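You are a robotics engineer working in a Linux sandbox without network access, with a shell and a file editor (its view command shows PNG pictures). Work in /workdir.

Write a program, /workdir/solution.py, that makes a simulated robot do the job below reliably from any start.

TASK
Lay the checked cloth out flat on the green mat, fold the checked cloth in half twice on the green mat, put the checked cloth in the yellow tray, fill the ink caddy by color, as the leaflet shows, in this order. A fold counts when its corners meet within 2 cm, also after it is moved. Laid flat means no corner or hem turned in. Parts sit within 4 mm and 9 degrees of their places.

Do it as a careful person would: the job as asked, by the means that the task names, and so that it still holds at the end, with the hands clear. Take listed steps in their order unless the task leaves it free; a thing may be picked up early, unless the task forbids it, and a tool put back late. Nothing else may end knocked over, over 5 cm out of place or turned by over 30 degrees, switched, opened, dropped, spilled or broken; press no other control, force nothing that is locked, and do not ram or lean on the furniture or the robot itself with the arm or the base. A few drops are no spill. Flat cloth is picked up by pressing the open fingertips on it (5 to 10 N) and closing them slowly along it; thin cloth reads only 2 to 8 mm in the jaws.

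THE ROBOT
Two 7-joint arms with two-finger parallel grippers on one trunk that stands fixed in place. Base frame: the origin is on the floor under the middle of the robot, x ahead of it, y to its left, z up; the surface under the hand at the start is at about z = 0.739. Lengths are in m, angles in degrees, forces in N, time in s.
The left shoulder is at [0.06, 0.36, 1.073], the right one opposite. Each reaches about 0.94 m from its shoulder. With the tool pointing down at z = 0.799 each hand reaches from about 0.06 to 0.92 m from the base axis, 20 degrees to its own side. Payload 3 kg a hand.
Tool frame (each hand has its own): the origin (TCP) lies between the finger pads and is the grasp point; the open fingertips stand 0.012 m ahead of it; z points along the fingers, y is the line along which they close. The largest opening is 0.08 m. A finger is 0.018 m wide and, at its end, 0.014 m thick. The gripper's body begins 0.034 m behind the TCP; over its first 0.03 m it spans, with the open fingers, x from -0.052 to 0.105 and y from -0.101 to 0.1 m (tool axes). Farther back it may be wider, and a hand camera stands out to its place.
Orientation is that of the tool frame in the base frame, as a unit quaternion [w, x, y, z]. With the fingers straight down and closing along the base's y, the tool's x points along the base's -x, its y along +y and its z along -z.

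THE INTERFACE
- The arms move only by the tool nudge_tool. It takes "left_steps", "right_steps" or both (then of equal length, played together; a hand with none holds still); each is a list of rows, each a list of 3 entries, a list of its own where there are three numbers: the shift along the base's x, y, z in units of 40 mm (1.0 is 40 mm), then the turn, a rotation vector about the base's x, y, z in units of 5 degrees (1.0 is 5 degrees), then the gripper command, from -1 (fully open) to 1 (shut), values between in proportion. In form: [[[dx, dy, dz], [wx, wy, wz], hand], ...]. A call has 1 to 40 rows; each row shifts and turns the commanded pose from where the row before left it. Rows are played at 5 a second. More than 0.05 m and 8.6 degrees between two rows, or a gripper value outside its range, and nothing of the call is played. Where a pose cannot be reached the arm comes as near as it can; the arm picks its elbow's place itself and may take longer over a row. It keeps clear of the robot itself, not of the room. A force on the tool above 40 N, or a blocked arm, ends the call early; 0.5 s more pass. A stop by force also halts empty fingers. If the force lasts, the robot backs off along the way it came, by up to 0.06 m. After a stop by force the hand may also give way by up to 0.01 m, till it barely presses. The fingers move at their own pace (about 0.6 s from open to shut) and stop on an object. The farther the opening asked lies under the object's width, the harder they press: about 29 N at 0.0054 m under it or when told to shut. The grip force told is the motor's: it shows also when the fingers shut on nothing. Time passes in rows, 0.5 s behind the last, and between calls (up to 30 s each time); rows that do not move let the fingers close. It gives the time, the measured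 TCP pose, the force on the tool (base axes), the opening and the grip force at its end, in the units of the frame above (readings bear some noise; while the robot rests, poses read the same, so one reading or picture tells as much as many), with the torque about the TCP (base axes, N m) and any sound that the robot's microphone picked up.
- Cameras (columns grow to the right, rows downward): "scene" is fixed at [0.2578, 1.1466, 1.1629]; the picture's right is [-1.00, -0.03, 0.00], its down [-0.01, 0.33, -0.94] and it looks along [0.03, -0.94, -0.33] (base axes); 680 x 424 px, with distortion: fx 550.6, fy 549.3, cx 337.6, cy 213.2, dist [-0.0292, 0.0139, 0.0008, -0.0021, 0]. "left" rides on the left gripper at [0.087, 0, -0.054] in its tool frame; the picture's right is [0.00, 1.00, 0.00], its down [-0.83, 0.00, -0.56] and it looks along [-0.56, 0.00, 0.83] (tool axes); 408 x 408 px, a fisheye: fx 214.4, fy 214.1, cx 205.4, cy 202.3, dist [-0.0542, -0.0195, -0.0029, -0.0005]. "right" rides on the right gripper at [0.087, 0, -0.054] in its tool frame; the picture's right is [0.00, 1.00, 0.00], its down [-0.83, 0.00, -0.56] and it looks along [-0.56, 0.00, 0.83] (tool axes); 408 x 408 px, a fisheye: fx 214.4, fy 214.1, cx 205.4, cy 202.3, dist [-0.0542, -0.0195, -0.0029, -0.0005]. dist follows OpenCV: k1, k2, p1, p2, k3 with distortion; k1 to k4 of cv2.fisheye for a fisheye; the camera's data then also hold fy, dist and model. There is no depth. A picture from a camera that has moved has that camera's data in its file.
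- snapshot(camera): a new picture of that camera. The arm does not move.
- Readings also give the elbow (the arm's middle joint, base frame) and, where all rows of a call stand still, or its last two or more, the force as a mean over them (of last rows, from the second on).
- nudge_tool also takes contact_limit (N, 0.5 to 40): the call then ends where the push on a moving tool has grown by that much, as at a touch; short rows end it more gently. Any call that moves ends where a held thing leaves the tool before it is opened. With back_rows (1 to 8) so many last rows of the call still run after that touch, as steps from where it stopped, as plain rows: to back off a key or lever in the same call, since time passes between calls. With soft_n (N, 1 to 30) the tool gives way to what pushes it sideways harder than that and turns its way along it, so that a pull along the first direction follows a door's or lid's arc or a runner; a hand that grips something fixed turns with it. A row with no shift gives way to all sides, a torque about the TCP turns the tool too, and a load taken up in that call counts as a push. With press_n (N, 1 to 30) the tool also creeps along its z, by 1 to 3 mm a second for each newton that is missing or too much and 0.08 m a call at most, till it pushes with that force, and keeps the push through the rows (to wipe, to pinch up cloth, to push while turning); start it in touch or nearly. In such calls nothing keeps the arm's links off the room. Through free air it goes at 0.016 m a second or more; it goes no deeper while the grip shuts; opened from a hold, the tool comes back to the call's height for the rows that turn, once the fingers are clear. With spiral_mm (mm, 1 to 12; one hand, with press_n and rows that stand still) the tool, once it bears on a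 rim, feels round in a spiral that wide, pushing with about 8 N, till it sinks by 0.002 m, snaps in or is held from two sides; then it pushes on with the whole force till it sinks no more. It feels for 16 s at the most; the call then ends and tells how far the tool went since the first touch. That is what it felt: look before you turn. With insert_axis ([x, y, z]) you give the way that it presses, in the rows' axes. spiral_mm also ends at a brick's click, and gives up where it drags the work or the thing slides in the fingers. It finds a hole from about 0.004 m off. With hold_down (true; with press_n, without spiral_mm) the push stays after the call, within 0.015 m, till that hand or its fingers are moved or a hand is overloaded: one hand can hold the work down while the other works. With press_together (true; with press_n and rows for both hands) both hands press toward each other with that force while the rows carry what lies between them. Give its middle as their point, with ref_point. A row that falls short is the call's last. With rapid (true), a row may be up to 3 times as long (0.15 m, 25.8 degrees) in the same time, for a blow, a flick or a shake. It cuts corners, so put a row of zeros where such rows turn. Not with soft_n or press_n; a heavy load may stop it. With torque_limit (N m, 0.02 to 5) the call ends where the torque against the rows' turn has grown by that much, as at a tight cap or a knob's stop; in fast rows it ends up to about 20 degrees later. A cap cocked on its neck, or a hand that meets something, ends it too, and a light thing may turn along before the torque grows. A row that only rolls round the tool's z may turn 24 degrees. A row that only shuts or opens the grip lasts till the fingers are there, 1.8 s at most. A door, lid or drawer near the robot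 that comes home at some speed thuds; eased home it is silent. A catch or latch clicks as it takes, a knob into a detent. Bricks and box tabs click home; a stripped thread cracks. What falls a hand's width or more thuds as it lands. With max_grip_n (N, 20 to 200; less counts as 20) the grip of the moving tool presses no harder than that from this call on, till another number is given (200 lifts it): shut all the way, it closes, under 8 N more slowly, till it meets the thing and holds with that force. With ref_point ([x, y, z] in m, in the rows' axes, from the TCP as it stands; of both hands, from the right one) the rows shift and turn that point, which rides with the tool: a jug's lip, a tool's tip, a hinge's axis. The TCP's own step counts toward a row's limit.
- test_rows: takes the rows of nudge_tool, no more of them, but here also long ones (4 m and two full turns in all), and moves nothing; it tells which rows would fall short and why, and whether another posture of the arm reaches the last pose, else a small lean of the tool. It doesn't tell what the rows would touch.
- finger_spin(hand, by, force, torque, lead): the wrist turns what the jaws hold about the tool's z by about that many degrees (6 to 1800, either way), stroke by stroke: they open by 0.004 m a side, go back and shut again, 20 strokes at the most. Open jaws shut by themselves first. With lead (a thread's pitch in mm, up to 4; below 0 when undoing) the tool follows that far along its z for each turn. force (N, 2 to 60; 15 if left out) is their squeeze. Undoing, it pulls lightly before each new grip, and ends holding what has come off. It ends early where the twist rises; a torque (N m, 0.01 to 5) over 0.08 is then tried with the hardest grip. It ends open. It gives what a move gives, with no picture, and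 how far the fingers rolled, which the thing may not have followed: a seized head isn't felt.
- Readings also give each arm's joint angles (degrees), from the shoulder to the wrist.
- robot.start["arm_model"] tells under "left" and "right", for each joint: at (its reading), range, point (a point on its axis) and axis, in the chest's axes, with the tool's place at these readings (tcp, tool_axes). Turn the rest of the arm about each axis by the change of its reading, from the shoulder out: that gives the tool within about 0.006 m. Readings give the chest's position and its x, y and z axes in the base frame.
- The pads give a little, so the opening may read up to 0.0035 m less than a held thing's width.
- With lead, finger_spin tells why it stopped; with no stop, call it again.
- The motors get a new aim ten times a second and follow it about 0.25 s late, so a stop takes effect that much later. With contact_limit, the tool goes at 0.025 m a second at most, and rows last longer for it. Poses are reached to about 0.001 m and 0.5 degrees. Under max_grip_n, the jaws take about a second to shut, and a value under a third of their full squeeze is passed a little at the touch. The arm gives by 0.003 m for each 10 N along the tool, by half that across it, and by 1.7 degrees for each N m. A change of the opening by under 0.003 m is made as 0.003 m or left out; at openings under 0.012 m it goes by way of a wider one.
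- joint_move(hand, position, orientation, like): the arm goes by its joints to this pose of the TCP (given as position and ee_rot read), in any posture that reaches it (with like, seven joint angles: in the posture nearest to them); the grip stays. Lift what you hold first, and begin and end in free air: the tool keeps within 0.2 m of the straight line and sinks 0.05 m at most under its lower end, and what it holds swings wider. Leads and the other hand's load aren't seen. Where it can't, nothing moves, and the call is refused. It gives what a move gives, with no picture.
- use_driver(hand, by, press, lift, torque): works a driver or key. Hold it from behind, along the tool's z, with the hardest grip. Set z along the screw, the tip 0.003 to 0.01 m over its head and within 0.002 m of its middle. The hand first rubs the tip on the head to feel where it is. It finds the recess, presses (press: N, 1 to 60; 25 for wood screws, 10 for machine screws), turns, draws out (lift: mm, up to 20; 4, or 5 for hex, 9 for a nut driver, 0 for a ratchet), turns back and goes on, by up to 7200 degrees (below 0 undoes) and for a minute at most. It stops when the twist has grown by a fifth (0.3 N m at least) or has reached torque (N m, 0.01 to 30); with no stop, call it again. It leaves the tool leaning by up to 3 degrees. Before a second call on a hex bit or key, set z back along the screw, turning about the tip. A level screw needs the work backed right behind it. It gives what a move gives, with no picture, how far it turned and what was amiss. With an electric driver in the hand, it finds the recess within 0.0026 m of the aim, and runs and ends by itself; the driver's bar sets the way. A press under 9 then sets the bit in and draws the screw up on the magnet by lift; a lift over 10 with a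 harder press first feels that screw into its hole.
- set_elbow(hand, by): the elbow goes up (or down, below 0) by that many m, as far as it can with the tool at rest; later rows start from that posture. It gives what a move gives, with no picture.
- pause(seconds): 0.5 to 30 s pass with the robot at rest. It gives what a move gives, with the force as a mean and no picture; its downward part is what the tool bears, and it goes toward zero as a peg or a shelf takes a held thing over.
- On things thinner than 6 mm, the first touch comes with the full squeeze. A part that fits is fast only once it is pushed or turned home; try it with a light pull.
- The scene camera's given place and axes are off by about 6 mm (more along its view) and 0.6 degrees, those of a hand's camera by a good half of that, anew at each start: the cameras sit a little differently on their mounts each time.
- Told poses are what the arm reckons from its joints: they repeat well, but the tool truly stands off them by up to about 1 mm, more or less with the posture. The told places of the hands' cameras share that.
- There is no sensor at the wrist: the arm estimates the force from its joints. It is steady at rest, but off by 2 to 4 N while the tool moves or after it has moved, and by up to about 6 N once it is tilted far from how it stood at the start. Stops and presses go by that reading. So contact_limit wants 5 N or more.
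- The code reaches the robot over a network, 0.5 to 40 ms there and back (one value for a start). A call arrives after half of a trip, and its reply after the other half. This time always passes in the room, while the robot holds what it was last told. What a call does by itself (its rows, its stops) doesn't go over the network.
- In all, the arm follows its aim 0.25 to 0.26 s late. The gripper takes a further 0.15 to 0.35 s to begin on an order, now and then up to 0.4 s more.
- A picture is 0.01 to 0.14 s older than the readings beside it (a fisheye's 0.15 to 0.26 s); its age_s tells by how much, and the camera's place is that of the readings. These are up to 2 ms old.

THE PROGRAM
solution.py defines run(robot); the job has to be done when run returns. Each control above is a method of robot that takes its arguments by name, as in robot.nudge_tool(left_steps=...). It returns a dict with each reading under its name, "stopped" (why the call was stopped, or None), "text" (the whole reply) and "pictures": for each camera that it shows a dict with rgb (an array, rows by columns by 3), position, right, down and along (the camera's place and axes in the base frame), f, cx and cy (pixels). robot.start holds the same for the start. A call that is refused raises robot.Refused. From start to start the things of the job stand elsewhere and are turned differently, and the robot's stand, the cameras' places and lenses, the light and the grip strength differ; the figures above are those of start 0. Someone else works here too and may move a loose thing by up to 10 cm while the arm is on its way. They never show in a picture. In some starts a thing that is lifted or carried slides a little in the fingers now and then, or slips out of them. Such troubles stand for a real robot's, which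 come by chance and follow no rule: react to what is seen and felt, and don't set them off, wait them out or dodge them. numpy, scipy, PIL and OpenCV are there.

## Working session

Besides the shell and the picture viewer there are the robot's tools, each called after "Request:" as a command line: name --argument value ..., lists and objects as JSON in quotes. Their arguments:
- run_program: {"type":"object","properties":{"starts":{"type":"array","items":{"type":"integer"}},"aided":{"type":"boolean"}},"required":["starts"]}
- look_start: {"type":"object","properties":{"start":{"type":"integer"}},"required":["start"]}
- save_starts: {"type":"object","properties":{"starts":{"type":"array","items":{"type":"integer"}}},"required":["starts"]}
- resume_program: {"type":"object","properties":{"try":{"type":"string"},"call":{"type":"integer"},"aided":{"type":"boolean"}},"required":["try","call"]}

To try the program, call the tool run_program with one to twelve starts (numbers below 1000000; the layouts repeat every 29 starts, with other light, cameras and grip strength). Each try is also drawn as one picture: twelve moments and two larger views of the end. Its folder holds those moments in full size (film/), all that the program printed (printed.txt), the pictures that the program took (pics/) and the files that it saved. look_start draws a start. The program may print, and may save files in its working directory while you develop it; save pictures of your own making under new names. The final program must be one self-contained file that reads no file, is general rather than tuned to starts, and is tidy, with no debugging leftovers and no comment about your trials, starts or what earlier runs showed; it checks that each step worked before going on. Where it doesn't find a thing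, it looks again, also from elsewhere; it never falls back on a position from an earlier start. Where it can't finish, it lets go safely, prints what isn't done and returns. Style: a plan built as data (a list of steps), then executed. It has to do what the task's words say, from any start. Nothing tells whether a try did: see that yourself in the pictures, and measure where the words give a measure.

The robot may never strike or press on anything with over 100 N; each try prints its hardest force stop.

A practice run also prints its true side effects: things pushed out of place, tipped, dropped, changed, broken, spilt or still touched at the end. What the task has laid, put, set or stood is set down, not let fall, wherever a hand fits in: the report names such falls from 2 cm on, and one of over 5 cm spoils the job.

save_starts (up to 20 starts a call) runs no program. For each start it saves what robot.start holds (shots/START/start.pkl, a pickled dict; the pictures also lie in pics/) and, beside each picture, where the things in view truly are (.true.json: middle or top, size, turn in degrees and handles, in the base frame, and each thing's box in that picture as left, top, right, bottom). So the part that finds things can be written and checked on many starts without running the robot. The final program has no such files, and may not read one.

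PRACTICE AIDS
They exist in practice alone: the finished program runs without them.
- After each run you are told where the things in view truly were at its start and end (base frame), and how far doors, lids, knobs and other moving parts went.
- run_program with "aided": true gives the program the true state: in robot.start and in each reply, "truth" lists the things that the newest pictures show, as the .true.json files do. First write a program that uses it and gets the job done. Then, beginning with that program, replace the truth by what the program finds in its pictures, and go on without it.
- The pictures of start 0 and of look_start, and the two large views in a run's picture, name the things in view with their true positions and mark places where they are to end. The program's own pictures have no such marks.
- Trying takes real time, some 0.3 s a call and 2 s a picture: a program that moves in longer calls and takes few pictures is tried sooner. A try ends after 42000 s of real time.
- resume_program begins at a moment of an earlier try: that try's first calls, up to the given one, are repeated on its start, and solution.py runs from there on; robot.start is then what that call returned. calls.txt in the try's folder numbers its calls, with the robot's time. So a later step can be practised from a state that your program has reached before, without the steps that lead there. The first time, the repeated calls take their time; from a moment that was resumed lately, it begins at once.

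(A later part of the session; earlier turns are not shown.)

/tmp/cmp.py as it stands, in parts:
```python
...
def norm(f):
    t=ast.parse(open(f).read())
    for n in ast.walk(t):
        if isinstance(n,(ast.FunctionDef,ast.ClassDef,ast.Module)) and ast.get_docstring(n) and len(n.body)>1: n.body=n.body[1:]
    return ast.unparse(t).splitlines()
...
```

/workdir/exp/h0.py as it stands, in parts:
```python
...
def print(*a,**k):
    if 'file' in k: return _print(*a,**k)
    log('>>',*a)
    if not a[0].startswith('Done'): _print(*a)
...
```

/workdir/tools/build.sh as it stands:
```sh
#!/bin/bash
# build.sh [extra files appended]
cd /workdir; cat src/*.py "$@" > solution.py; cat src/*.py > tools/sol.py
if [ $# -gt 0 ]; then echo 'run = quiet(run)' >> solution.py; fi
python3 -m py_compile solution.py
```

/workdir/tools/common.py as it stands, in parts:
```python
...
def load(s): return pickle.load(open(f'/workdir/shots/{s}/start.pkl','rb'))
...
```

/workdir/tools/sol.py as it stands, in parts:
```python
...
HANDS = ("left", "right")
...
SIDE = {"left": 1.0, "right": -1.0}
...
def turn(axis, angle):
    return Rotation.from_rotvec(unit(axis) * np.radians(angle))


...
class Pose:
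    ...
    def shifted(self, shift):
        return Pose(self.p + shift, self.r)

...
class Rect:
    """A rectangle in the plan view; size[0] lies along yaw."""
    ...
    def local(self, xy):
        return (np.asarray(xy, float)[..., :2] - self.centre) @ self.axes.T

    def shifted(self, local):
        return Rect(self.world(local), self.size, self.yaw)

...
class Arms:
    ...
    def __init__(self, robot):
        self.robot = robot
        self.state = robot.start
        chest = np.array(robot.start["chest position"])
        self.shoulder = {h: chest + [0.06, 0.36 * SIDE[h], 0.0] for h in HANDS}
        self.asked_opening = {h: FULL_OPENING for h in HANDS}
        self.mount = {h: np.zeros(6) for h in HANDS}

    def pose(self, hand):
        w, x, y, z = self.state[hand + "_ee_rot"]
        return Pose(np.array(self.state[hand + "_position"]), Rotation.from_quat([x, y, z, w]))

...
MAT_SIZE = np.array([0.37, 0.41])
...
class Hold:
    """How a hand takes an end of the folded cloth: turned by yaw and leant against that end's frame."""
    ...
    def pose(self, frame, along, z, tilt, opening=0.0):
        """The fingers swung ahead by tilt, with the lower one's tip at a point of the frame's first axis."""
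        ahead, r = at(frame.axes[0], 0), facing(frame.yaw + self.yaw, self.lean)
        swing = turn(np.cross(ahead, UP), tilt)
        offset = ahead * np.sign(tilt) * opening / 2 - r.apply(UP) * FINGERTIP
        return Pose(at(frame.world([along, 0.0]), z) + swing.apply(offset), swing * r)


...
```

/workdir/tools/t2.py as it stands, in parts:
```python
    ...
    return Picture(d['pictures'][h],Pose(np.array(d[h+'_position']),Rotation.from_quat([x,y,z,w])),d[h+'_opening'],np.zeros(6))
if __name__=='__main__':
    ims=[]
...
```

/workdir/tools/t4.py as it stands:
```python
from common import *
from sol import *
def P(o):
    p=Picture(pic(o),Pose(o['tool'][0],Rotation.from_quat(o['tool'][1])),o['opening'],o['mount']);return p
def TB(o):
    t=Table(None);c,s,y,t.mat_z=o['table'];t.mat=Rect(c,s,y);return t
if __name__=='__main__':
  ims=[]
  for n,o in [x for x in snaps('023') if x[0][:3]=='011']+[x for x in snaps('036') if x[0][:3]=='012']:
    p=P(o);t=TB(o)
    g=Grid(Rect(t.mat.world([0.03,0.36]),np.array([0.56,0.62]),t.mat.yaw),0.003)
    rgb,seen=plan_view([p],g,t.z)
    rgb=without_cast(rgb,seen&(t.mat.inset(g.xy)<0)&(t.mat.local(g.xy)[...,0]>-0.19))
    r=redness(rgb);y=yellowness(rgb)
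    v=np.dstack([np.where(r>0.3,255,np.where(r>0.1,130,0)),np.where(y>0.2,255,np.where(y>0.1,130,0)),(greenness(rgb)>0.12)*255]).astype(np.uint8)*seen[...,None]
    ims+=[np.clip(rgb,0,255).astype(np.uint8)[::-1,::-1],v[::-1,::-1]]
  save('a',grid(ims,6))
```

```bash
cd /workdir; tail -14 runs/189*/moves.txt | sed -E 's/array//g; s/ +/ /g' | cut -c1-420; python3 -c "
import pickle
s=pickle.load(open('shots/4/start.pkl','rb'));m=s['arm_model']
import pprint;pprint.pprint(m['right'],width=200,compact=True)"
```

```text
432.9 48 take_overhang.travel.move.glide {} ('left', 4, ([0.4827, 0.0081, 0.8715]), ([0.4835, 0.0077, 0.8722]), '0.2', 0.0799, 0.1, [-1.9, -4.0, -1.1], [-86.6, -26.7, 128.0, 131.5, -111.1, 15.4, 73.4]) []
434.5 48 take_overhang.travel.move.glide {} ('left', 5, ([0.3899, 0.0224, 0.852 ]), ([0.3895, 0.0228, 0.852 ]), '0.3', 0.0799, 0.0, [0.4, -4.0, -1.2], [-75.9, -18.4, 128.8, 145.0, -109.4, 27.0, 77.2]) []
435.2 49 take_overhang.travel.move.glide {} ('left', 1, ([0.3899, 0.0224, 0.8309]), ([0.3908, 0.0226, 0.8306]), '0.2', 0.0799, 0.0, [0.0, -3.8, -1.7], [-77.7, -23.6, 131.0, 142.9, -112.0, 24.9, 83.2]) []
436.4 50 _w.take_overhang.move.glide {} ('left', 3, ([0.383 , 0.0213, 0.803 ]), ([0.3821, 0.021 , 0.8031]), '0.3', 0.0799, 0.0, [-0.9, -4.3, -0.3], [-73.7, -32.1, 135.1, 142.6, -110.6, 35.2, 91.3]) []
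437.9 52 _w.take_overhang.move.glide {} ('left', 5, ([0.383 , 0.0213, 0.763 ]), ([0.3831, 0.0215, 0.7624]), '0.4', 0.0799, 0.0, [-0.5, -3.9, -0.7], [-77.1, -39.8, 139.8, 138.7, -110.3, 34.5, 96.2]) []
438.8 53 _w.take_overhang.move.glide {} ('left', 2, ([0.4028, 0.0246, 0.763 ]), ([0.4034, 0.0246, 0.7632]), '0.3', 0.0799, 0.1, [-0.4, -2.7, -1.4], [-79.1, -41.0, 138.9, 137.2, -114.6, 33.4, 98.6]) []
440.0 54 _w.take_overhang.move.glide {} ('left', 3, ([0.4028, 0.0246, 0.785 ]), ([0.4022, 0.0244, 0.7851]), '0.2', 0.0799, 0.0, [-0.7, -3.5, -1.7], [-77.9, -36.7, 136.9, 139.3, -113.2, 33.7, 94.6]) []
440.9 56 _w.take_overhang.move.glide {} ('left', 2, ([0.4097, 0.0257, 0.795 ]), ([0.4098, 0.0264, 0.7949]), '0.2', 0.0799, 0.0, [-0.3, -5.0, -1.2], [-77.9, -35.3, 135.4, 139.5, -114.1, 33.2, 93.7]) []
443.6 61 _w._t._w.take_overhang {} ('left', 11, ([0.3899, 0.0224, 0.7604]), ([0.3893, 0.022 , 0.7613]), '0.2', 0.003, 5.9, [-1.6, -3.5, -1.4], [-77.4, -40.7, 139.3, 138.0, -111.7, 33.9, 97.1]) []
446.3 68 take_overhang.travel.move.glide {} ('right', 9, ([ 0.5802, -0.1814, 1.0118]), ([ 0.5803, -0.181 , 1.0115]), '0.2', 0.0795, 0.1, [-1.3, -1.3, -1.4], [-90.4, -13.9, 106.8, 122.0, 16.2, 55.2, 15.1]) []
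450.6 76 take_overhang.travel.move.glide {} ('right', 19, ([ 0.5802, -0.1814, 1.0118]), ([ 0.5801, -0.1803, 1.0123]), '0.3', 0.0795, 0.1, [2.1, 1.1, -2.6], [-93.3, -14.0, 100.1, 147.7, -43.9, -30.4, -41.1]) []
452.0 79 take_overhang.travel.move.glide {} ('right', 8, ([ 0.4084, -0.0886, 0.852 ]), ([ 0.5428, -0.1613, 0.9769]), '0.3', 0.0795, 0.1, [2.3, 1.1, -3.0], [-121.2, -6.4, 141.6, 156.9, -7.2, -32.9, -74.0]) ['right hand out of reach, approached as far as the arm can: row 2 (row 2: joint 6 at its end (1 is at the shoulder); short by 0.007 m and 0.0 degrees)']
453.0 81 take_overhang.travel.move.glide {} ('right', 7, ([ 0.4084, -0.0886, 0.852 ]), ([ 0.5365, -0.1569, 0.9725]), '0.6', 0.0795, 0.1, [3.8, 0.6, -2.1], [-140.5, -5.4, 163.5, 157.7, -0.8, -32.9, -79.6]) ['right hand out of reach, approached as far as the arm can: row 1 (row 1: joint 3, 6 at its end (1 is at the shoulder); short by 0.011 m and 1.0 degrees)']
453.7 82 take_overhang.travel.move.glide {} ('right', 6, ([ 0.4084, -0.0886, 0.852 ]), ([ 0.5297, -0.1528, 0.967 ]), '1.5', 0.0795, 0.0, [3.0, 1.7, -2.3], [-139.1, -5.5, 163.5, 158.2, 1.0, -32.7, -80.1]) ['right hand out of reach, approached as far as the arm can: row 1 (row 1: joint 3, 6 at its end (1 is at the shoulder); short by 0.013 m and 1.0 degrees)']
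{'at': [4.23, -5.19, 2.93, 137.78, 0.38, 47.44, 6.87],
 'axis': [[0.0, 0.0, 1.0], [-0.0738, 0.9973, 0.0], [-0.0902, -0.0067, 0.9959], [-0.1244, 0.9922, -0.0046], [0.7308, 0.0885, -0.6769], [-0.12, 0.9928, 0.0002], [-0.0007, 0.0001, -1.0]],
 'point': [[0.06, -0.36, 0.0], [0.06, -0.36, 0.0], [0.0315, -0.3621, 0.3147], [0.113, -0.3519, 0.3222], [0.449, -0.3107, 0.123], [0.449, -0.3107, 0.123], [0.5363, -0.3001, 0.0159]],
 'range': [[-164.0, 164.0], [-99.0, 99.0], [-164.0, 164.0], [6.0, 174.0], [-164.0, 164.0], [-33.0, 179.0], [-209.0, 119.0]],
 'slides': [False, False, False, False, False, False, False],
 'tcp': [0.5362, -0.3001, -0.0841],
 'tool_axes': [[-1.0, -0.0004, 0.0007], [-0.0004, 1.0, 0.0001], [-0.0007, 0.0001, -1.0]]}
```

```bash
cd /workdir/tools; cat > ik.py <<'EOF'
from common import *
from sol import *
S=load(4);M=S['arm_model'];CH=np.array(S['chest position'])
def fk(hand,q):
    m=M[hand];R=Rotation.identity();t=np.zeros(3);pts=[]
    for a,p,ax,v in zip(m['at'],m['point'],m['axis'],q):
        pts.append(R.apply(p)+t+CH)
        r=turn(ax,v-a);t=t+R.apply(np.array(p)-r.apply(p));R=R*r
    return Pose(R.apply(m['tcp'])+t+CH,R*Rotation.from_matrix(np.array(m['tool_axes']).T)),np.array(pts)
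def ik(hand,pose,like,w=1e-5):
    lo,hi=np.array(M[hand]['range']).T
    def f(q):
        p,_=fk(hand,q);return np.r_[p.p-pose.p,0.2*(p.r*pose.r.inv()).as_rotvec(),w*(q-like)]
    r=least_squares(f,np.clip(like,lo+1,hi-1),bounds=(lo,hi));return r.x,np.linalg.norm(r.fun[:6])
if __name__=='__main__':
  print(M['left']['range'])
  for c,yaw in (((0.61,-0.038),7),((0.688,-0.1),4)):
    mat=Rect(np.array(c),MAT_SIZE,yaw)
    for lane,half,lean in ((0.03,0.13,0),(-c[1]*0.9,0.055,10)):
      for hand in HANDS:
        h=Hold(hand,-90*SIDE[hand],lean);q=np.array([-25,35,65,135,100,40,-130.])
        out=''
        for x,y,z,ti,o in ((0.05,0.25,0.2,40,.08),(0.0,half,-0.02,60,.08),(0.15,half,0.11,20,0),(0.28,half,0.025,-10,0)):
            q,e=ik(hand,h.pose(mat.shifted([-0.2245,lane+y*SIDE[hand]]),x,0.745+z,ti,o),q)
            out+=str(q.round().astype(int).tolist()).replace(' ','')+('!%.0f'%(e*1000) if e>0.001 else '')+' '
        print(hand[0],out,fk(hand,q)[1][3].round(2))
EOF
python3 ik.py
```

```text
[[-164.0, 164.0], [-99.0, 99.0], [-164.0, 164.0], [6.0, 174.0], [-164.0, 164.0], [-33.0, 179.0], [-209.0, 119.0]]
l [-26,-44,76,167,77,8,-104] [-57,-69,144,147,71,-24,-46] [-80,-32,120,141,49,15,-83] [-122,-55,136,96,48,60,-90]  [0.26 0.14 1.21]
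r [-39,-25,66,155,109,7,-171] [-30,-99,134,146,164,19,-126]!6 [-68,-84,97,136,102,64,-124] [-110,-90,100,85,85,90,-111]  [ 0.24 -0.09  1.06]
l [-20,-32,63,163,110,4,-148] [-42,-88,128,126,151,-2,-121] [-65,-67,103,131,95,47,-104] [-108,-76,112,90,84,79,-96]  [0.23 0.08 1.12]
r [-32,-24,53,157,107,18,-175] [-28,-99,129,142,164,21,-128]!12 [-66,-82,97,133,108,67,-122] [-109,-88,101,82,93,92,-107]  [ 0.24 -0.09  1.07]
l [-53,-38,93,149,77,7,-111] [-52,-92,128,125,120,1,-94] [-78,-72,104,117,82,50,-98] [-125,-84,111,58,74,85,-86]  [0.31 0.15 1.08]
r [-64,-15,79,145,107,5,-179] [-49,-99,127,143,164,27,-138]!20 [-84,-88,95,127,104,68,-128] [-127,-93,96,67,88,93,-108]  [ 0.31 -0.16  1.05]
l [-48,-23,78,148,112,6,-163] [-51,-92,122,122,164,7,-141] [-77,-77,101,118,99,57,-107] [-123,-87,106,63,90,88,-90]  [0.3  0.14 1.07]
r [-41,-8,61,145,107,6,-181] [135,99,-57,134,164,24,-137]!12 [102,84,-83,121,107,68,-119] [55,92,-82,58,96,93,-97]  [ 0.31 -0.15  1.05]
```

```bash
cd /workdir/tools; cat > g3.py <<'EOF'
import glob,pickle
from t4 import *
for d in sorted(glob.glob('/workdir/runs/17[79]*')+glob.glob('/workdir/runs/180*')):
    try: T={k:pickle.load(open(d+'/%s.pkl'%k,'rb')) for k in ('taken','pre','post')}
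    except Exception as e: continue
    I=T['taken'];e=Rect(I['end'][0],np.ones(2),I['end'][1])
    L=lambda c:np.c_[e.local(c['own_corners']),np.array(c['own_corners'])[:,2]-I['mat_z']]*1000
    c1=L(I['c1']);far=c1[:,0]>150;ta,pre,po=(L(T[k]['c']) for k in T)
    g=e.local(I['goal'][0])[0]*1000
    print(d[-12:],'op %.1f bite %.0f tilt %d edge %.0f'%(I['opening']*1000,I['bite']*1000,I['tilt'],I['edge']*1000),'near %.0f'%c1[~far,0].mean(),'d_take %.1f d_lay %.1f'%((ta-c1)[far,0].mean(),(po-ta)[far,0].mean()),'adv %.1f'%(po[~far,0].mean()-g),'err %.1f'%(po[~far,0].mean()-po[far,0].mean()))
EOF
python3 g3.py
```

```text
Traceback (most recent call last):
  File "/workdir/tools/g3.py", line 6, in <module>
    I=T['taken'];e=Rect(I['end'][0],np.ones(2),I['end'][1])
                        ~^^^^^^^
KeyError: 'end'
```

```bash
cd /workdir; ls; ls src src_bak_1930 tools; wc -l src/*.py; diff -r src src_bak_1930 | head -300
```

```text
__pycache__
exp
final_181.py.txt
pics
runs
shots
solution.py
src
src_bak_0400
src_bak_0904
src_bak_1050
src_bak_1110
src_bak_1130
src_bak_1200
src_bak_1240
src_bak_1340
src_bak_1430
src_bak_1510
src_bak_1600
src_bak_1710
src_bak_1730
src_bak_1930
src_bak_2250
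src_exp_step
start0
tools
v
src:
00_head.py
10_geometry.py
20_camera.py
30_arms.py
40_table.py
50_sight.py
60_cloth.py
66_steps.py
70_parts.py
80_caddy.py
90_plan.py

src_bak_1930:
00_head.py
10_geometry.py
20_camera.py
30_arms.py
40_table.py
50_sight.py
60_cloth.py
66_steps.py
70_parts.py
80_caddy.py
90_plan.py

tools:
a177.py
b177.py
build.sh
c1.py
c10.py
c177.py
c2.py
c3.py
c4.py
c5.py
c6.py
c7.py
c8.py
c9.py
cd.py
common.py
crop.py
cs.py
d177.py
ed.py
f2.py
fin.py
fin2.py
fin3.py
fm.py
fs.sh
g1.py
g2.py
g3.py
h.py
h2.py
hb.sh
hem.py
hem2.py
hf.py
hp.py
hp.sh
hq.py
hr.sh
hv.py
hv.sh
hv2.py
ik.py
lg.sh
o1.py
o2.py
o3.py
o4.py
o5.py
o6.py
o7.py
o8.py
o9.py
oc.py
off.py
pin.py
pin2.py
pin3.py
plansim.py
pp.py
pv.py
q2.py
q3.py
q4.py
rf.py
rf2.py
rf3.py
rp.py
sg.py
sn.py
sol.py
st.sh
sv.sh
t1.py
t10.py
t11.py
t2.py
t269.py
t3.py
t300.py
t4.py
t402.py
t5.py
t9.py
tc.py
unused.py
z1.py
z2.py
z3.py
z4.py
z5.py
zm.py
    34 src/00_head.py
   173 src/10_geometry.py
    76 src/20_camera.py
   144 src/30_arms.py
   259 src/40_table.py
   120 src/50_sight.py
   216 src/60_cloth.py
   310 src/66_steps.py
   331 src/70_parts.py
   502 src/80_caddy.py
    58 src/90_plan.py
  2223 total
diff -r src/50_sight.py src_bak_1930/50_sight.py
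87,90c87,90
<     def corners(self, frame=None):
<         """The outline's outermost points towards the corners of its rectangle, in their order in the frame."""
<         frame = frame or self.rect
<         return self.outline[(frame.local(self.outline) @ np.sign(frame.local(frame.corners())).T).argmax(0)]
---
>     def corners(self):
>         """The outline's outermost points towards the corners of its rectangle."""
>         outward = np.sign(self.rect.local(self.rect.corners()))
>         return self.outline[(self.rect.local(self.outline) @ outward.T).argmax(0)]
diff -r src/60_cloth.py src_bak_1930/60_cloth.py
9d8
< CORNER_FALL = {1: 0.023, 2: 0.026}
13d11
< FLAT_DIPS = ((60, 0.02), (50, 0.022), (40, 0.025))
162c160
<     def take_overhang(self, hold, end, depth, layers, dips=DIPS):
---
>     def take_overhang(self, hold, end, depth, layers):
170,171c168,169
<         table.travel({hand: hold.pose(end, -0.006, table.z + 0.05, dips[0][0] - 10, FULL_OPENING)}, FULL_OPENING)
<         for tilt, dip in dips:
---
>         table.travel({hand: hold.pose(end, -0.006, table.z + 0.05, 20, FULL_OPENING)}, FULL_OPENING)
>         for tilt, dip in DIPS:
diff -r src/66_steps.py src_bak_1930/66_steps.py
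149,153d148
<     def needs_both_corners(self):
<         """Creased cloth does not hang straight: it is folded by its corners, if both arms have room to take them."""
<         spots = {hand: self.table.mat.world([self.table.edge - OVERHANG, HOME[1] + 0.12 * SIDE[hand]]) for hand in HANDS}
<         return self.creased and all(self.arms.distance(hand, xy) > 0.37 for hand, xy in spots.items())
< 
155,169c150,166
<         return self.halve_by_corners() if self.needs_both_corners() else self.fold_by_middle()
< 
<     def fold_again(self):
<         return self.quarter_by_corners() if self.needs_both_corners() else self.fold_by_end()
< 
<     def lay_corners(self, end, near, far, layers, lean):
<         """Takes the near corners, which stand out over the table's edge, and lays them on the far ones."""
<         table, z, lays = self.table, self.table.mat_z + RELEASE_HEIGHT[layers], []
<         holds = [Hold(hand, -90 * SIDE[hand], lean) for hand in HANDS]
<         table.travel({hold.hand: hold.pose(end.shifted([0.0, 0.2 * SIDE[hold.hand]]), 0.02, table.z + 0.12, 40)
<                       for hold in holds}, FULL_OPENING)
<         for hold, (short, aside), corner in zip(holds, near, far):
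<             inward = -0.018 * SIDE[hold.hand]
<             self.fingers.take_overhang(hold, end.shifted([0.0, aside + inward]), OVERHANG + 0.001, layers, FLAT_DIPS)
<             goal = end.shifted(corner + [short - CORNER_FALL[layers], inward])
---
>         """Creased cloth does not hang straight: it is folded by its corners, if both arms have room to take them."""
>         lane = self.table.mat.shifted([self.table.edge - OVERHANG, HOME[1]])
>         room = min(self.arms.distance(hand, lane.world([0.0, 0.12 * SIDE[hand]])) for hand in HANDS)
>         if self.creased and room > 0.37:
>             self.fold_by_corners(lane)
>         else:
>             self.fold_by_middle()
> 
>     def fold_by_corners(self, lane):
>         """Slides the near hem out over the table's edge, takes its two corners there and lays them on the far ones."""
>         table, fingers, z, lays = self.table, self.fingers, self.table.mat_z + RELEASE_HEIGHT[1], []
>         self.folded = Rect(lane.world([0.75 * CLOTH_SIDE, 0.0]), np.array([1.0, 0.5]) * CLOTH_SIDE, lane.yaw + 90)
>         self.square_up(NEAR, OVERHANG - table.edge, 0.06)
>         for hand, corner in zip(HANDS, lane.local(self.look_at_mat().hem_corners(FAR))):
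>             hold = Hold(hand, -90 * SIDE[hand], 0)
>             bite = fingers.take_overhang(hold, lane.shifted([0.0, 0.122 * SIDE[hand]]), OVERHANG + 0.001, 1)
>             goal = lane.shifted(corner + [0.011 - bite, -0.024 * SIDE[hand]])
171c168
<                        key=lambda tilt: min(self.arms.reserve(hold.hand, hold.pose(goal, 0.06, z, tilt, 0.06)), 0.01))
---
>                        key=lambda tilt: min(self.arms.reserve(hand, hold.pose(goal, 0.06, z, tilt, 0.06)), 0.01))
173,192c170,171
<         self.fingers.lay_over(lays, layers)
< 
<     def halve_by_corners(self):
<         """Slides the near hem out over the table's edge and folds the cloth by its corners."""
<         end = self.table.mat.shifted([self.table.edge - OVERHANG, HOME[1]])
<         self.folded = Rect(end.world([0.75 * CLOTH_SIDE, 0.0]), np.array([1.0, 0.5]) * CLOTH_SIDE, end.yaw + 90)
<         self.square_up(NEAR, OVERHANG - self.table.edge, 0.06)
<         near = [[0.002, (CLOTH_SIDE / 2 - 0.004) * SIDE[hand]] for hand in HANDS]
<         self.lay_corners(end, near, end.local(self.look_at_mat().hem_corners(FAR)), 1, 0)
<         self.fingers.pat(end.world([[CLOTH_SIDE / 2 + 0.008, y] for y in np.linspace(0.12, -0.12, 4)]), end.yaw, 2)
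< 
<     def quarter_by_corners(self):
<         """Turns the strip's right end to the table's edge and folds the strip by its corners."""
<         sight = self.look_at_folded()
<         corners = sight.corners(self.folded)[[1, 2, 0, 3]]
<         end = self.folded.shifted([self.folded.local(corners[:2])[:, 0].mean(), 0.0])
<         near, far = np.split(end.local(corners), 2)
<         end = self.over_edge(sight, end, OVERHANG, np.clip(-self.table.mat.centre[1], -0.09, 0.09), (90, -90))
<         self.lay_corners(end, near, far, 2, 10)
<         self.folded = Rect(end.world([0.75 * CLOTH_SIDE, 0.0]), np.full(2, CLOTH_SIDE / 2), end.yaw)
---
>         fingers.lay_over(lays, 1)
>         fingers.pat(lane.world([[CLOTH_SIDE / 2 + 0.008, y] for y in np.linspace(0.12, -0.12, 4)]), lane.yaw, 2)
252c231
<     def fold_by_end(self):
---
>     def fold_again(self):
```

```bash
cd /workdir; cp -r src src_exp_2130; cp src_bak_1930/*.py src/ && tools/build.sh && cmp solution.py final_181.py.txt && echo RESTORED; cat src/00_head.py src/10_geometry.py src/20_camera.py src/30_arms.py
```

```text
RESTORED
"""Lay out, fold twice and stow the checked cloth, then fill the ink caddy by colour.

Lengths are in metres and angles in degrees, in the robot's base frame.
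"""
from collections.abc import Callable
from contextlib import suppress
from dataclasses import dataclass, replace
from functools import cache
from itertools import product

import cv2
import numpy as np
from scipy import ndimage
from scipy.optimize import least_squares, minimize
from scipy.spatial import cKDTree
from scipy.spatial.transform import Rotation

HANDS = ("left", "right")
OTHER = {"left": "right", "right": "left"}
SIDE = {"left": 1.0, "right": -1.0}
UP = np.array([0.0, 0.0, 1.0])
ROUGH_TABLE_Z = 0.739
FULL_OPENING = 0.08
FINGERTIP = 0.013
FINGER_WIDTH = 0.018
FINGER_THICKNESS = 0.014
CAMERA = np.array([0.087, 0.0, -0.054])
BODY_CORNERS = np.array(list(product((-0.052, 0.105), (-0.101, 0.101), (-0.034, -0.1))))


class Trouble(Exception):
    """Something did not go as it should."""


# ---------------------------------------------------------------- geometry

def unit(v):
    v = np.asarray(v, float)
    return v / max(np.linalg.norm(v), 1e-12)


def heading(angle):
    return np.array([np.cos(np.radians(angle)), np.sin(np.radians(angle))])


def angle_of(v):
    return float(np.degrees(np.arctan2(v[1], v[0])))


def wrap(angle, period=360.0):
    return (angle + period / 2) % period - period / 2


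def at(xy, z):
    """Points of the plan view, lifted to the height z."""
    xy = np.asarray(xy, float)[..., :2]
    return np.concatenate([xy, np.broadcast_to(np.asarray(z, float)[..., None], xy[..., :1].shape)], -1)


def turn(axis, angle):
    return Rotation.from_rotvec(unit(axis) * np.radians(angle))


def facing(yaw, lean=0.0):
    """Fingers down with the camera behind them, seen along yaw; lean swings the fingertips ahead."""
    return turn(UP, yaw) * turn([0, 1, 0], 180.0 - lean)


@dataclass
class Pose:
    p: np.ndarray
    r: Rotation

    def shifted(self, shift):
        return Pose(self.p + shift, self.r)

    def raised(self, height):
        return self.shifted(UP * height)

    def turned(self, swing, pivot):
        return Pose(pivot + swing.apply(self.p - pivot), swing * self.r)

    def towards(self, other, share):
        swing = (other.r * self.r.inv()).as_rotvec()
        return Pose(self.p + (other.p - self.p) * share, Rotation.from_rotvec(swing * share) * self.r)

    def gap(self, other):
        """Distance and angle to another pose."""
        return np.linalg.norm(other.p - self.p), np.degrees((other.r * self.r.inv()).magnitude())

    @property
    def yaw(self):
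        return wrap(angle_of(self.r.apply([0, 1, 0])) - 90.0)

    @property
    def tip(self):
        return self.p + self.r.apply(UP) * FINGERTIP

    @property
    def body(self):
        """The corners of a box round the gripper's body and camera."""
        return self.p + self.r.apply(BODY_CORNERS)


def on_tips(xy, z, r):
    """The pose that has the fingertips over xy and their lowest edge at the height z."""
    edge = FINGER_WIDTH / 2 * abs(r.apply([1, 0, 0])[2])
    return Pose(at(xy, z + edge) - r.apply(UP) * FINGERTIP, r)


@dataclass
class Rect:
    """A rectangle in the plan view; size[0] lies along yaw."""
    centre: np.ndarray
    size: np.ndarray
    yaw: float

    @property
    def axes(self):
        return np.array([heading(self.yaw), heading(self.yaw + 90)])

    def world(self, local):
        return self.centre + np.asarray(local, float) @ self.axes

    def local(self, xy):
        return (np.asarray(xy, float)[..., :2] - self.centre) @ self.axes.T

    def shifted(self, local):
        return Rect(self.world(local), self.size, self.yaw)

    def corners(self):
        return self.world(np.array([[1, 1], [-1, 1], [-1, -1], [1, -1]]) * self.size / 2)

    def inset(self, xy):
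        """How far points lie inside the rectangle; below 0 for those outside."""
        return (self.size / 2 - np.abs(self.local(xy))).min(-1)

    def seen_along(self, yaw):
        """The same rectangle, described by the side that runs most nearly along yaw."""
        quarters = round(wrap(yaw - self.yaw) / 90)
        return Rect(self.centre, self.size[::-1] if quarters % 2 else self.size, wrap(self.yaw + 90 * quarters))

    @staticmethod
    def around(points):
        centre, size, yaw = cv2.minAreaRect(np.asarray(points, np.float32) * 1000)
        return Rect(np.array(centre) / 1000, np.array(size) / 1000, yaw)

    @staticmethod
    def along(outline):
        """The rectangle whose sides follow an outline best."""
        box = Rect.around(outline)

        def varied(v):
            return Rect(box.centre + v[:2] / 1000, box.size + v[2:4] / 1000, box.yaw + v[4])

        return varied(least_squares(lambda v: varied(v).inset(outline) * 1000, np.zeros(5), loss="soft_l1").x)


class Grid:
    """A raster over a rectangle of the plan view."""

    def __init__(self, rect, cell):
        self.rect, self.cell = rect, cell
        self.shape = tuple(np.round(rect.size / cell).astype(int))
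        self.xy = self.world(np.stack(np.indices(self.shape), -1))

    def world(self, index):
        return self.rect.world((np.asarray(index) - (np.array(self.shape) - 1) / 2) * self.cell)

    def index(self, xy):
        return self.rect.local(xy) / self.cell + (np.array(self.shape) - 1) / 2

    def read(self, raster, xy):
        """The raster's values at points; 0 outside it."""
        index = self.index(xy)
        values = ndimage.map_coordinates(raster.astype(np.float32), index.reshape(-1, 2).T, order=1)
        return values.reshape(index.shape[:-1])

    def disc(self, radius):
        across = 2 * max(1, round(radius / self.cell)) + 1
        return cv2.getStructuringElement(cv2.MORPH_ELLIPSE, (across, across))

    def grown(self, mask, radius):
        """The mask widened by radius, or narrowed where that is below 0."""
        operation = cv2.dilate if radius > 0 else cv2.erode
        return operation(mask.astype(np.uint8), self.disc(abs(radius)), borderValue=0) > 0

    def closed(self, mask, radius):
        return self.grown(self.grown(mask, radius), -radius)

    def opened(self, mask, radius):
        return self.grown(self.grown(mask, -radius), radius)

    def area(self, mask):
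        return mask.sum() * self.cell ** 2

    def patches(self, mask, least_area):
        """The connected parts of a mask, the largest first."""
        labels, _ = ndimage.label(mask)
        sizes = np.bincount(labels.ravel())[1:] * self.cell ** 2
        return [labels == k + 1 for k in np.argsort(-sizes) if sizes[k] >= least_area]

    def outline(self, mask):
        contours, _ = cv2.findContours(mask.astype(np.uint8), cv2.RETR_EXTERNAL, cv2.CHAIN_APPROX_NONE)
        return self.world(max(contours, key=len)[:, 0, ::-1])


# ---------------------------------------------------------------- cameras

MOUNT_SPREAD = np.array([0.003] * 3 + [0.005] * 3)


class Picture:
    """A hand camera's picture. The mount corrects the camera's told place: a shift and a turn in its own axes."""
    WIDEST_RAY = 1.03
    BODY_SLOPE = 0.34
    FINGER_BOXES = ((0.011, -0.002, 0.017, -0.011, 0.015), (0.014, 0.001, 0.030, -0.040, -0.008))

    def __init__(self, data, tool, opening, mount):
        self.data, self.tool, self.opening = data, tool, opening
        self.rgb = np.asarray(data["rgb"], np.float32)
        self.focal = np.array([data["f"], data["fy"]])
        self.middle = np.array([data["cx"], data["cy"]])
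        self.angles = np.linspace(0, 1.3, 400)
        self.radii = self.angles * np.polyval([*data["dist"][::-1], 1.0], self.angles ** 2)
        self.remount(mount)
        self.clear = self.unhidden_pixels()

    def remount(self, mount):
        told = Rotation.from_matrix(np.array([self.data[k] for k in ("right", "down", "along")]).T)
        self.eye = np.asarray(self.data["position"]) + told.apply(mount[:3])
        self.axes = (told * Rotation.from_rotvec(mount[3:])).as_matrix()

    def pixels(self, points):
        seen = (np.asarray(points) - self.eye) @ self.axes
        off_axis = np.maximum(np.hypot(seen[..., 0], seen[..., 1]), 1e-9)
        radius = np.interp(np.arctan2(off_axis, seen[..., 2]), self.angles, self.radii, right=3.0)
        return self.middle + self.focal * seen[..., :2] * (radius / off_axis)[..., None]

    def rays(self, pixels):
        spread = (np.asarray(pixels, float) - self.middle) / self.focal
        radius = np.maximum(np.linalg.norm(spread, axis=-1, keepdims=True), 1e-9)
        angle = np.interp(radius, self.radii, self.angles)
        return np.concatenate([spread / radius * np.sin(angle), np.cos(angle)], -1) @ self.axes.T

    def on_level(self, pixels, z):
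        rays = self.rays(pixels)
        return self.eye + rays * ((z - self.eye[2]) / np.minimum(rays[..., 2:], -1e-3))

    def unhidden_pixels(self):
        """The pixels inside the lens's circle that neither the fingers nor the gripper's body cover."""
        clear = np.zeros(self.rgb.shape[:2], np.uint8)
        radius = self.focal[0] * np.interp(self.WIDEST_RAY, self.angles, self.radii)
        cv2.circle(clear, tuple(np.round(self.middle).astype(int).tolist()), int(radius), 1, -1)
        for side, (half, inner, outer, back, front) in product((1, -1), self.FINGER_BOXES):
            box = np.array(list(product((-half, half), (inner, outer), (back, front))))
            box[:, 1] = side * (box[:, 1] + self.opening / 2)
            corners = self.pixels(self.tool.p + self.tool.r.apply(box))
            cv2.fillConvexPoly(clear, cv2.convexHull(np.round(corners).astype(np.int32)), 0)
        rays = self.rays(np.stack(np.indices(clear.shape)[::-1], -1)) @ self.tool.r.as_matrix()
        clear[rays[..., 2] < -self.BODY_SLOPE * rays[..., 0]] = 0
        return clear

    def colours(self, points):
        """The colours seen at a 2-D array of points, and which of the points are in view."""
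        pixels = self.pixels(points).astype(np.float32)
        return (cv2.remap(self.rgb, pixels, None, cv2.INTER_LINEAR, borderMode=cv2.BORDER_REPLICATE),
                cv2.remap(self.clear, pixels, None, cv2.INTER_NEAREST) > 0)


def plan_view(pictures, grid, z):
    """The level z as seen from above, each spot taken from the camera nearest to it."""
    rgb = np.zeros(grid.shape + (3,), np.float32)
    best = np.full(grid.shape, np.inf)
    points = at(grid.xy, z)
    for picture in pictures:
        colours, seen = picture.colours(points)
        distance = np.where(seen, np.linalg.norm(points - picture.eye, axis=-1), np.inf)
        rgb[distance < best] = colours[distance < best]
        best = np.minimum(best, distance)
    return rgb, np.isfinite(best)


# ---------------------------------------------------------------- arms

class Arms:
    """Moves the two hands by absolute poses and openings, and takes their cameras' pictures."""
    ROW_TIME = 0.2
    WRIST_BACK, WRIST_ASIDE = 0.207, 0.088
    STRETCH_RANGE = (0.235, 0.712)

    def __init__(self, robot):
        self.robot = robot
        self.state = robot.start
        chest = np.array(robot.start["chest position"])
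        self.shoulder = {h: chest + [0.06, 0.36 * SIDE[h], 0.0] for h in HANDS}
        self.asked_opening = {h: FULL_OPENING for h in HANDS}
        self.mount = {h: np.zeros(6) for h in HANDS}

    def pose(self, hand):
        w, x, y, z = self.state[hand + "_ee_rot"]
        return Pose(np.array(self.state[hand + "_position"]), Rotation.from_quat([x, y, z, w]))

    def opening(self, hand):
        return self.state[hand + "_opening"]

    def picture(self, hand):
        data = self.robot.snapshot(camera=hand)["pictures"][hand]
        return Picture(data, self.pose(hand), self.opening(hand), self.mount[hand])

    def bearing(self, hand, xy):
        return angle_of(np.asarray(xy)[:2] - self.shoulder[hand][:2])

    def distance(self, hand, xy):
        return np.linalg.norm(np.asarray(xy)[:2] - self.shoulder[hand][:2])

    def twist(self, hand, pose):
        """How far the wrist is rolled from the middle of its range."""
        return wrap(pose.yaw - self.bearing(hand, pose.p) + 45 * SIDE[hand])

    def reserve(self, hand, *poses):
        """How much reach is left at the worst of the poses; below 0 where one is out of reach."""
        least = np.inf
        for pose in poses:
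            x, y, z = pose.r.inv().apply(self.shoulder[hand] - pose.p)
            stretch = np.hypot(np.hypot(x, y) - self.WRIST_ASIDE, z + self.WRIST_BACK)
            least = min(least, stretch - self.STRETCH_RANGE[0], self.STRETCH_RANGE[1] - stretch,
                        (152 - abs(self.twist(hand, pose))) * 0.004)
        return least

    def within_reach(self, hand, pose, reserve=0.02):
        """The pose, shifted along the line from the shoulder as little as it takes to reach it."""
        outward = at(heading(self.bearing(hand, pose.p)), 0)
        options = (pose.shifted(outward * shift) for shift in sorted(np.arange(-100, 60) * 0.005, key=abs))
        return next((option for option in options if self.reserve(hand, option) >= reserve), pose)

    @staticmethod
    def row(last, pose, opening):
        return [((pose.p - last.p) / 0.04).tolist(), ((pose.r * last.r.inv()).as_rotvec(degrees=True) / 5).tolist(),
                float(np.clip(1 - 2 * opening / FULL_OPENING, -1, 1))]

    def can_reach(self, hand, poses):
        """Whether the robot says that the hand gets through all the poses."""
        rows = [self.row(last, pose, self.asked_opening[hand]) for last, pose in zip([self.pose(hand)] + poses, poses)]
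        return "fall short" not in self.robot.test_rows(**{hand + "_steps": rows})["text"]

    def play(self, tracks, **options):
        """Plays a list of (pose, opening) for each hand, a row for each entry. Tells why it stopped, if it did."""
        rows = {}
        for hand, track in tracks.items():
            before = [self.pose(hand)] + [pose for pose, _ in track]
            rows[hand] = [self.row(last, *entry) for last, entry in zip(before, track)]
            self.asked_opening[hand] = track[-1][1]
        for first in range(0, max(map(len, rows.values())), 40):
            steps = {hand + "_steps": rows[hand][first:first + 40] for hand in rows}
            self.state = self.robot.nudge_tool(**steps, **options)
            if self.state["stopped"]:
                break
        return self.state["stopped"]

    def between(self, hand, start, goal, share):
        """A pose on the way to the goal, with the wrist rolling the way round that its range allows."""
        roll = (self.twist(hand, goal) - self.twist(hand, start)
                + wrap(self.bearing(hand, goal.p) - self.bearing(hand, start.p)))
        if abs(wrap(goal.yaw - start.yaw)) < 20:
            roll = wrap(goal.yaw - start.yaw)
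        pose = start.towards(Pose(goal.p, turn(UP, -roll) * goal.r), share)
        return Pose(pose.p, turn(UP, roll * share) * pose.r)

    def glide(self, goals, speed=0.2, opening=None, **options):
        """One straight move of each given hand, easing off at the end. Tells why it stopped, if it did."""
        starts = {hand: self.pose(hand) for hand in goals}
        rows = 1.0
        for hand, goal in goals.items():
            distance, angle = starts[hand].gap(self.between(hand, starts[hand], goal, 0.1))
            rows = max(rows, 10 * distance / (speed * self.ROW_TIME), 10 * angle / 7.5)
        pace = np.ones(int(np.ceil(rows)))
        if speed > 0.06 and rows > 1:
            pace = np.r_[0.5, pace[1:], 0.45, 0.15]
        shares = np.cumsum(pace) / pace.sum()
        return self.play({hand: [(self.between(hand, starts[hand], goal, share),
                                  self.asked_opening[hand] if opening is None else opening) for share in shares]
                          for hand, goal in goals.items()}, **options)

    def move(self, goals, speed=0.2, opening=None, within=0.004):
        """Brings each given hand to its goal, or raises Trouble."""
        for _ in range(3):
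            stopped = self.glide(goals, speed, opening)
            gaps = np.array([self.pose(hand).gap(goal) for hand, goal in goals.items()]).max(0)
            if gaps[0] <= within and gaps[1] <= 0.5 + 400 * within:
                return
            if stopped and "force" in stopped:
                raise Trouble("a hand met something on its way")
        if gaps[0] > within + 0.006 or gaps[1] > 5:
            raise Trouble("a hand cannot reach its goal")

    def lift(self, hands, height, speed=0.15):
        self.move({hand: self.pose(hand).raised(height) for hand in hands}, speed, within=0.01)

    def set_opening(self, hands, opening, **options):
        return self.play({hand: [(self.pose(hand), opening)] for hand in hands}, **options)

    def swing_elbow_out(self, hand):
        """Close to the shoulder, the arm presses steadily only with its elbow low."""
        above = self.state[hand + "_elbow"][2] - self.shoulder[hand][2]
        if self.distance(hand, self.pose(hand).p) < 0.42 and above > 0.18:
            self.state = self.robot.set_elbow(hand=hand, by=0.16 - above)

    def is_wound_up(self, hand, way):
        """Whether a joint would come near the end of its range on the way."""
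        start, angles = self.pose(hand), self.state[hand + "_joint angles"]
        if abs(angles[0] + wrap(self.bearing(hand, way[-1].p) - self.bearing(hand, start.p))) > 160:
            return True
        return angles[5] < 5 and not self.can_reach(hand, [
            self.between(hand, last, pose, share)
            for last, pose in zip([start] + way, way) for share in (0.33, 0.67, 1.0)])

    def unwind(self, hand, pose):
        """Brings the hand to the pose by the arm's joints, with the elbow up over the shoulder."""
        self.state = self.robot.joint_move(hand=hand, position=pose.p.tolist(), like=[0, 0, 0, 130, 0, 55, 0],
                                           orientation=np.roll(pose.r.as_quat(), 1).tolist())

    def touch_down(self, hand, goal, force=5.0, speed=0.015):
        """Goes slowly towards the goal until the hand meets something; tells whether it did."""
        return bool(self.glide({hand: goal}, speed, contact_limit=force))
```

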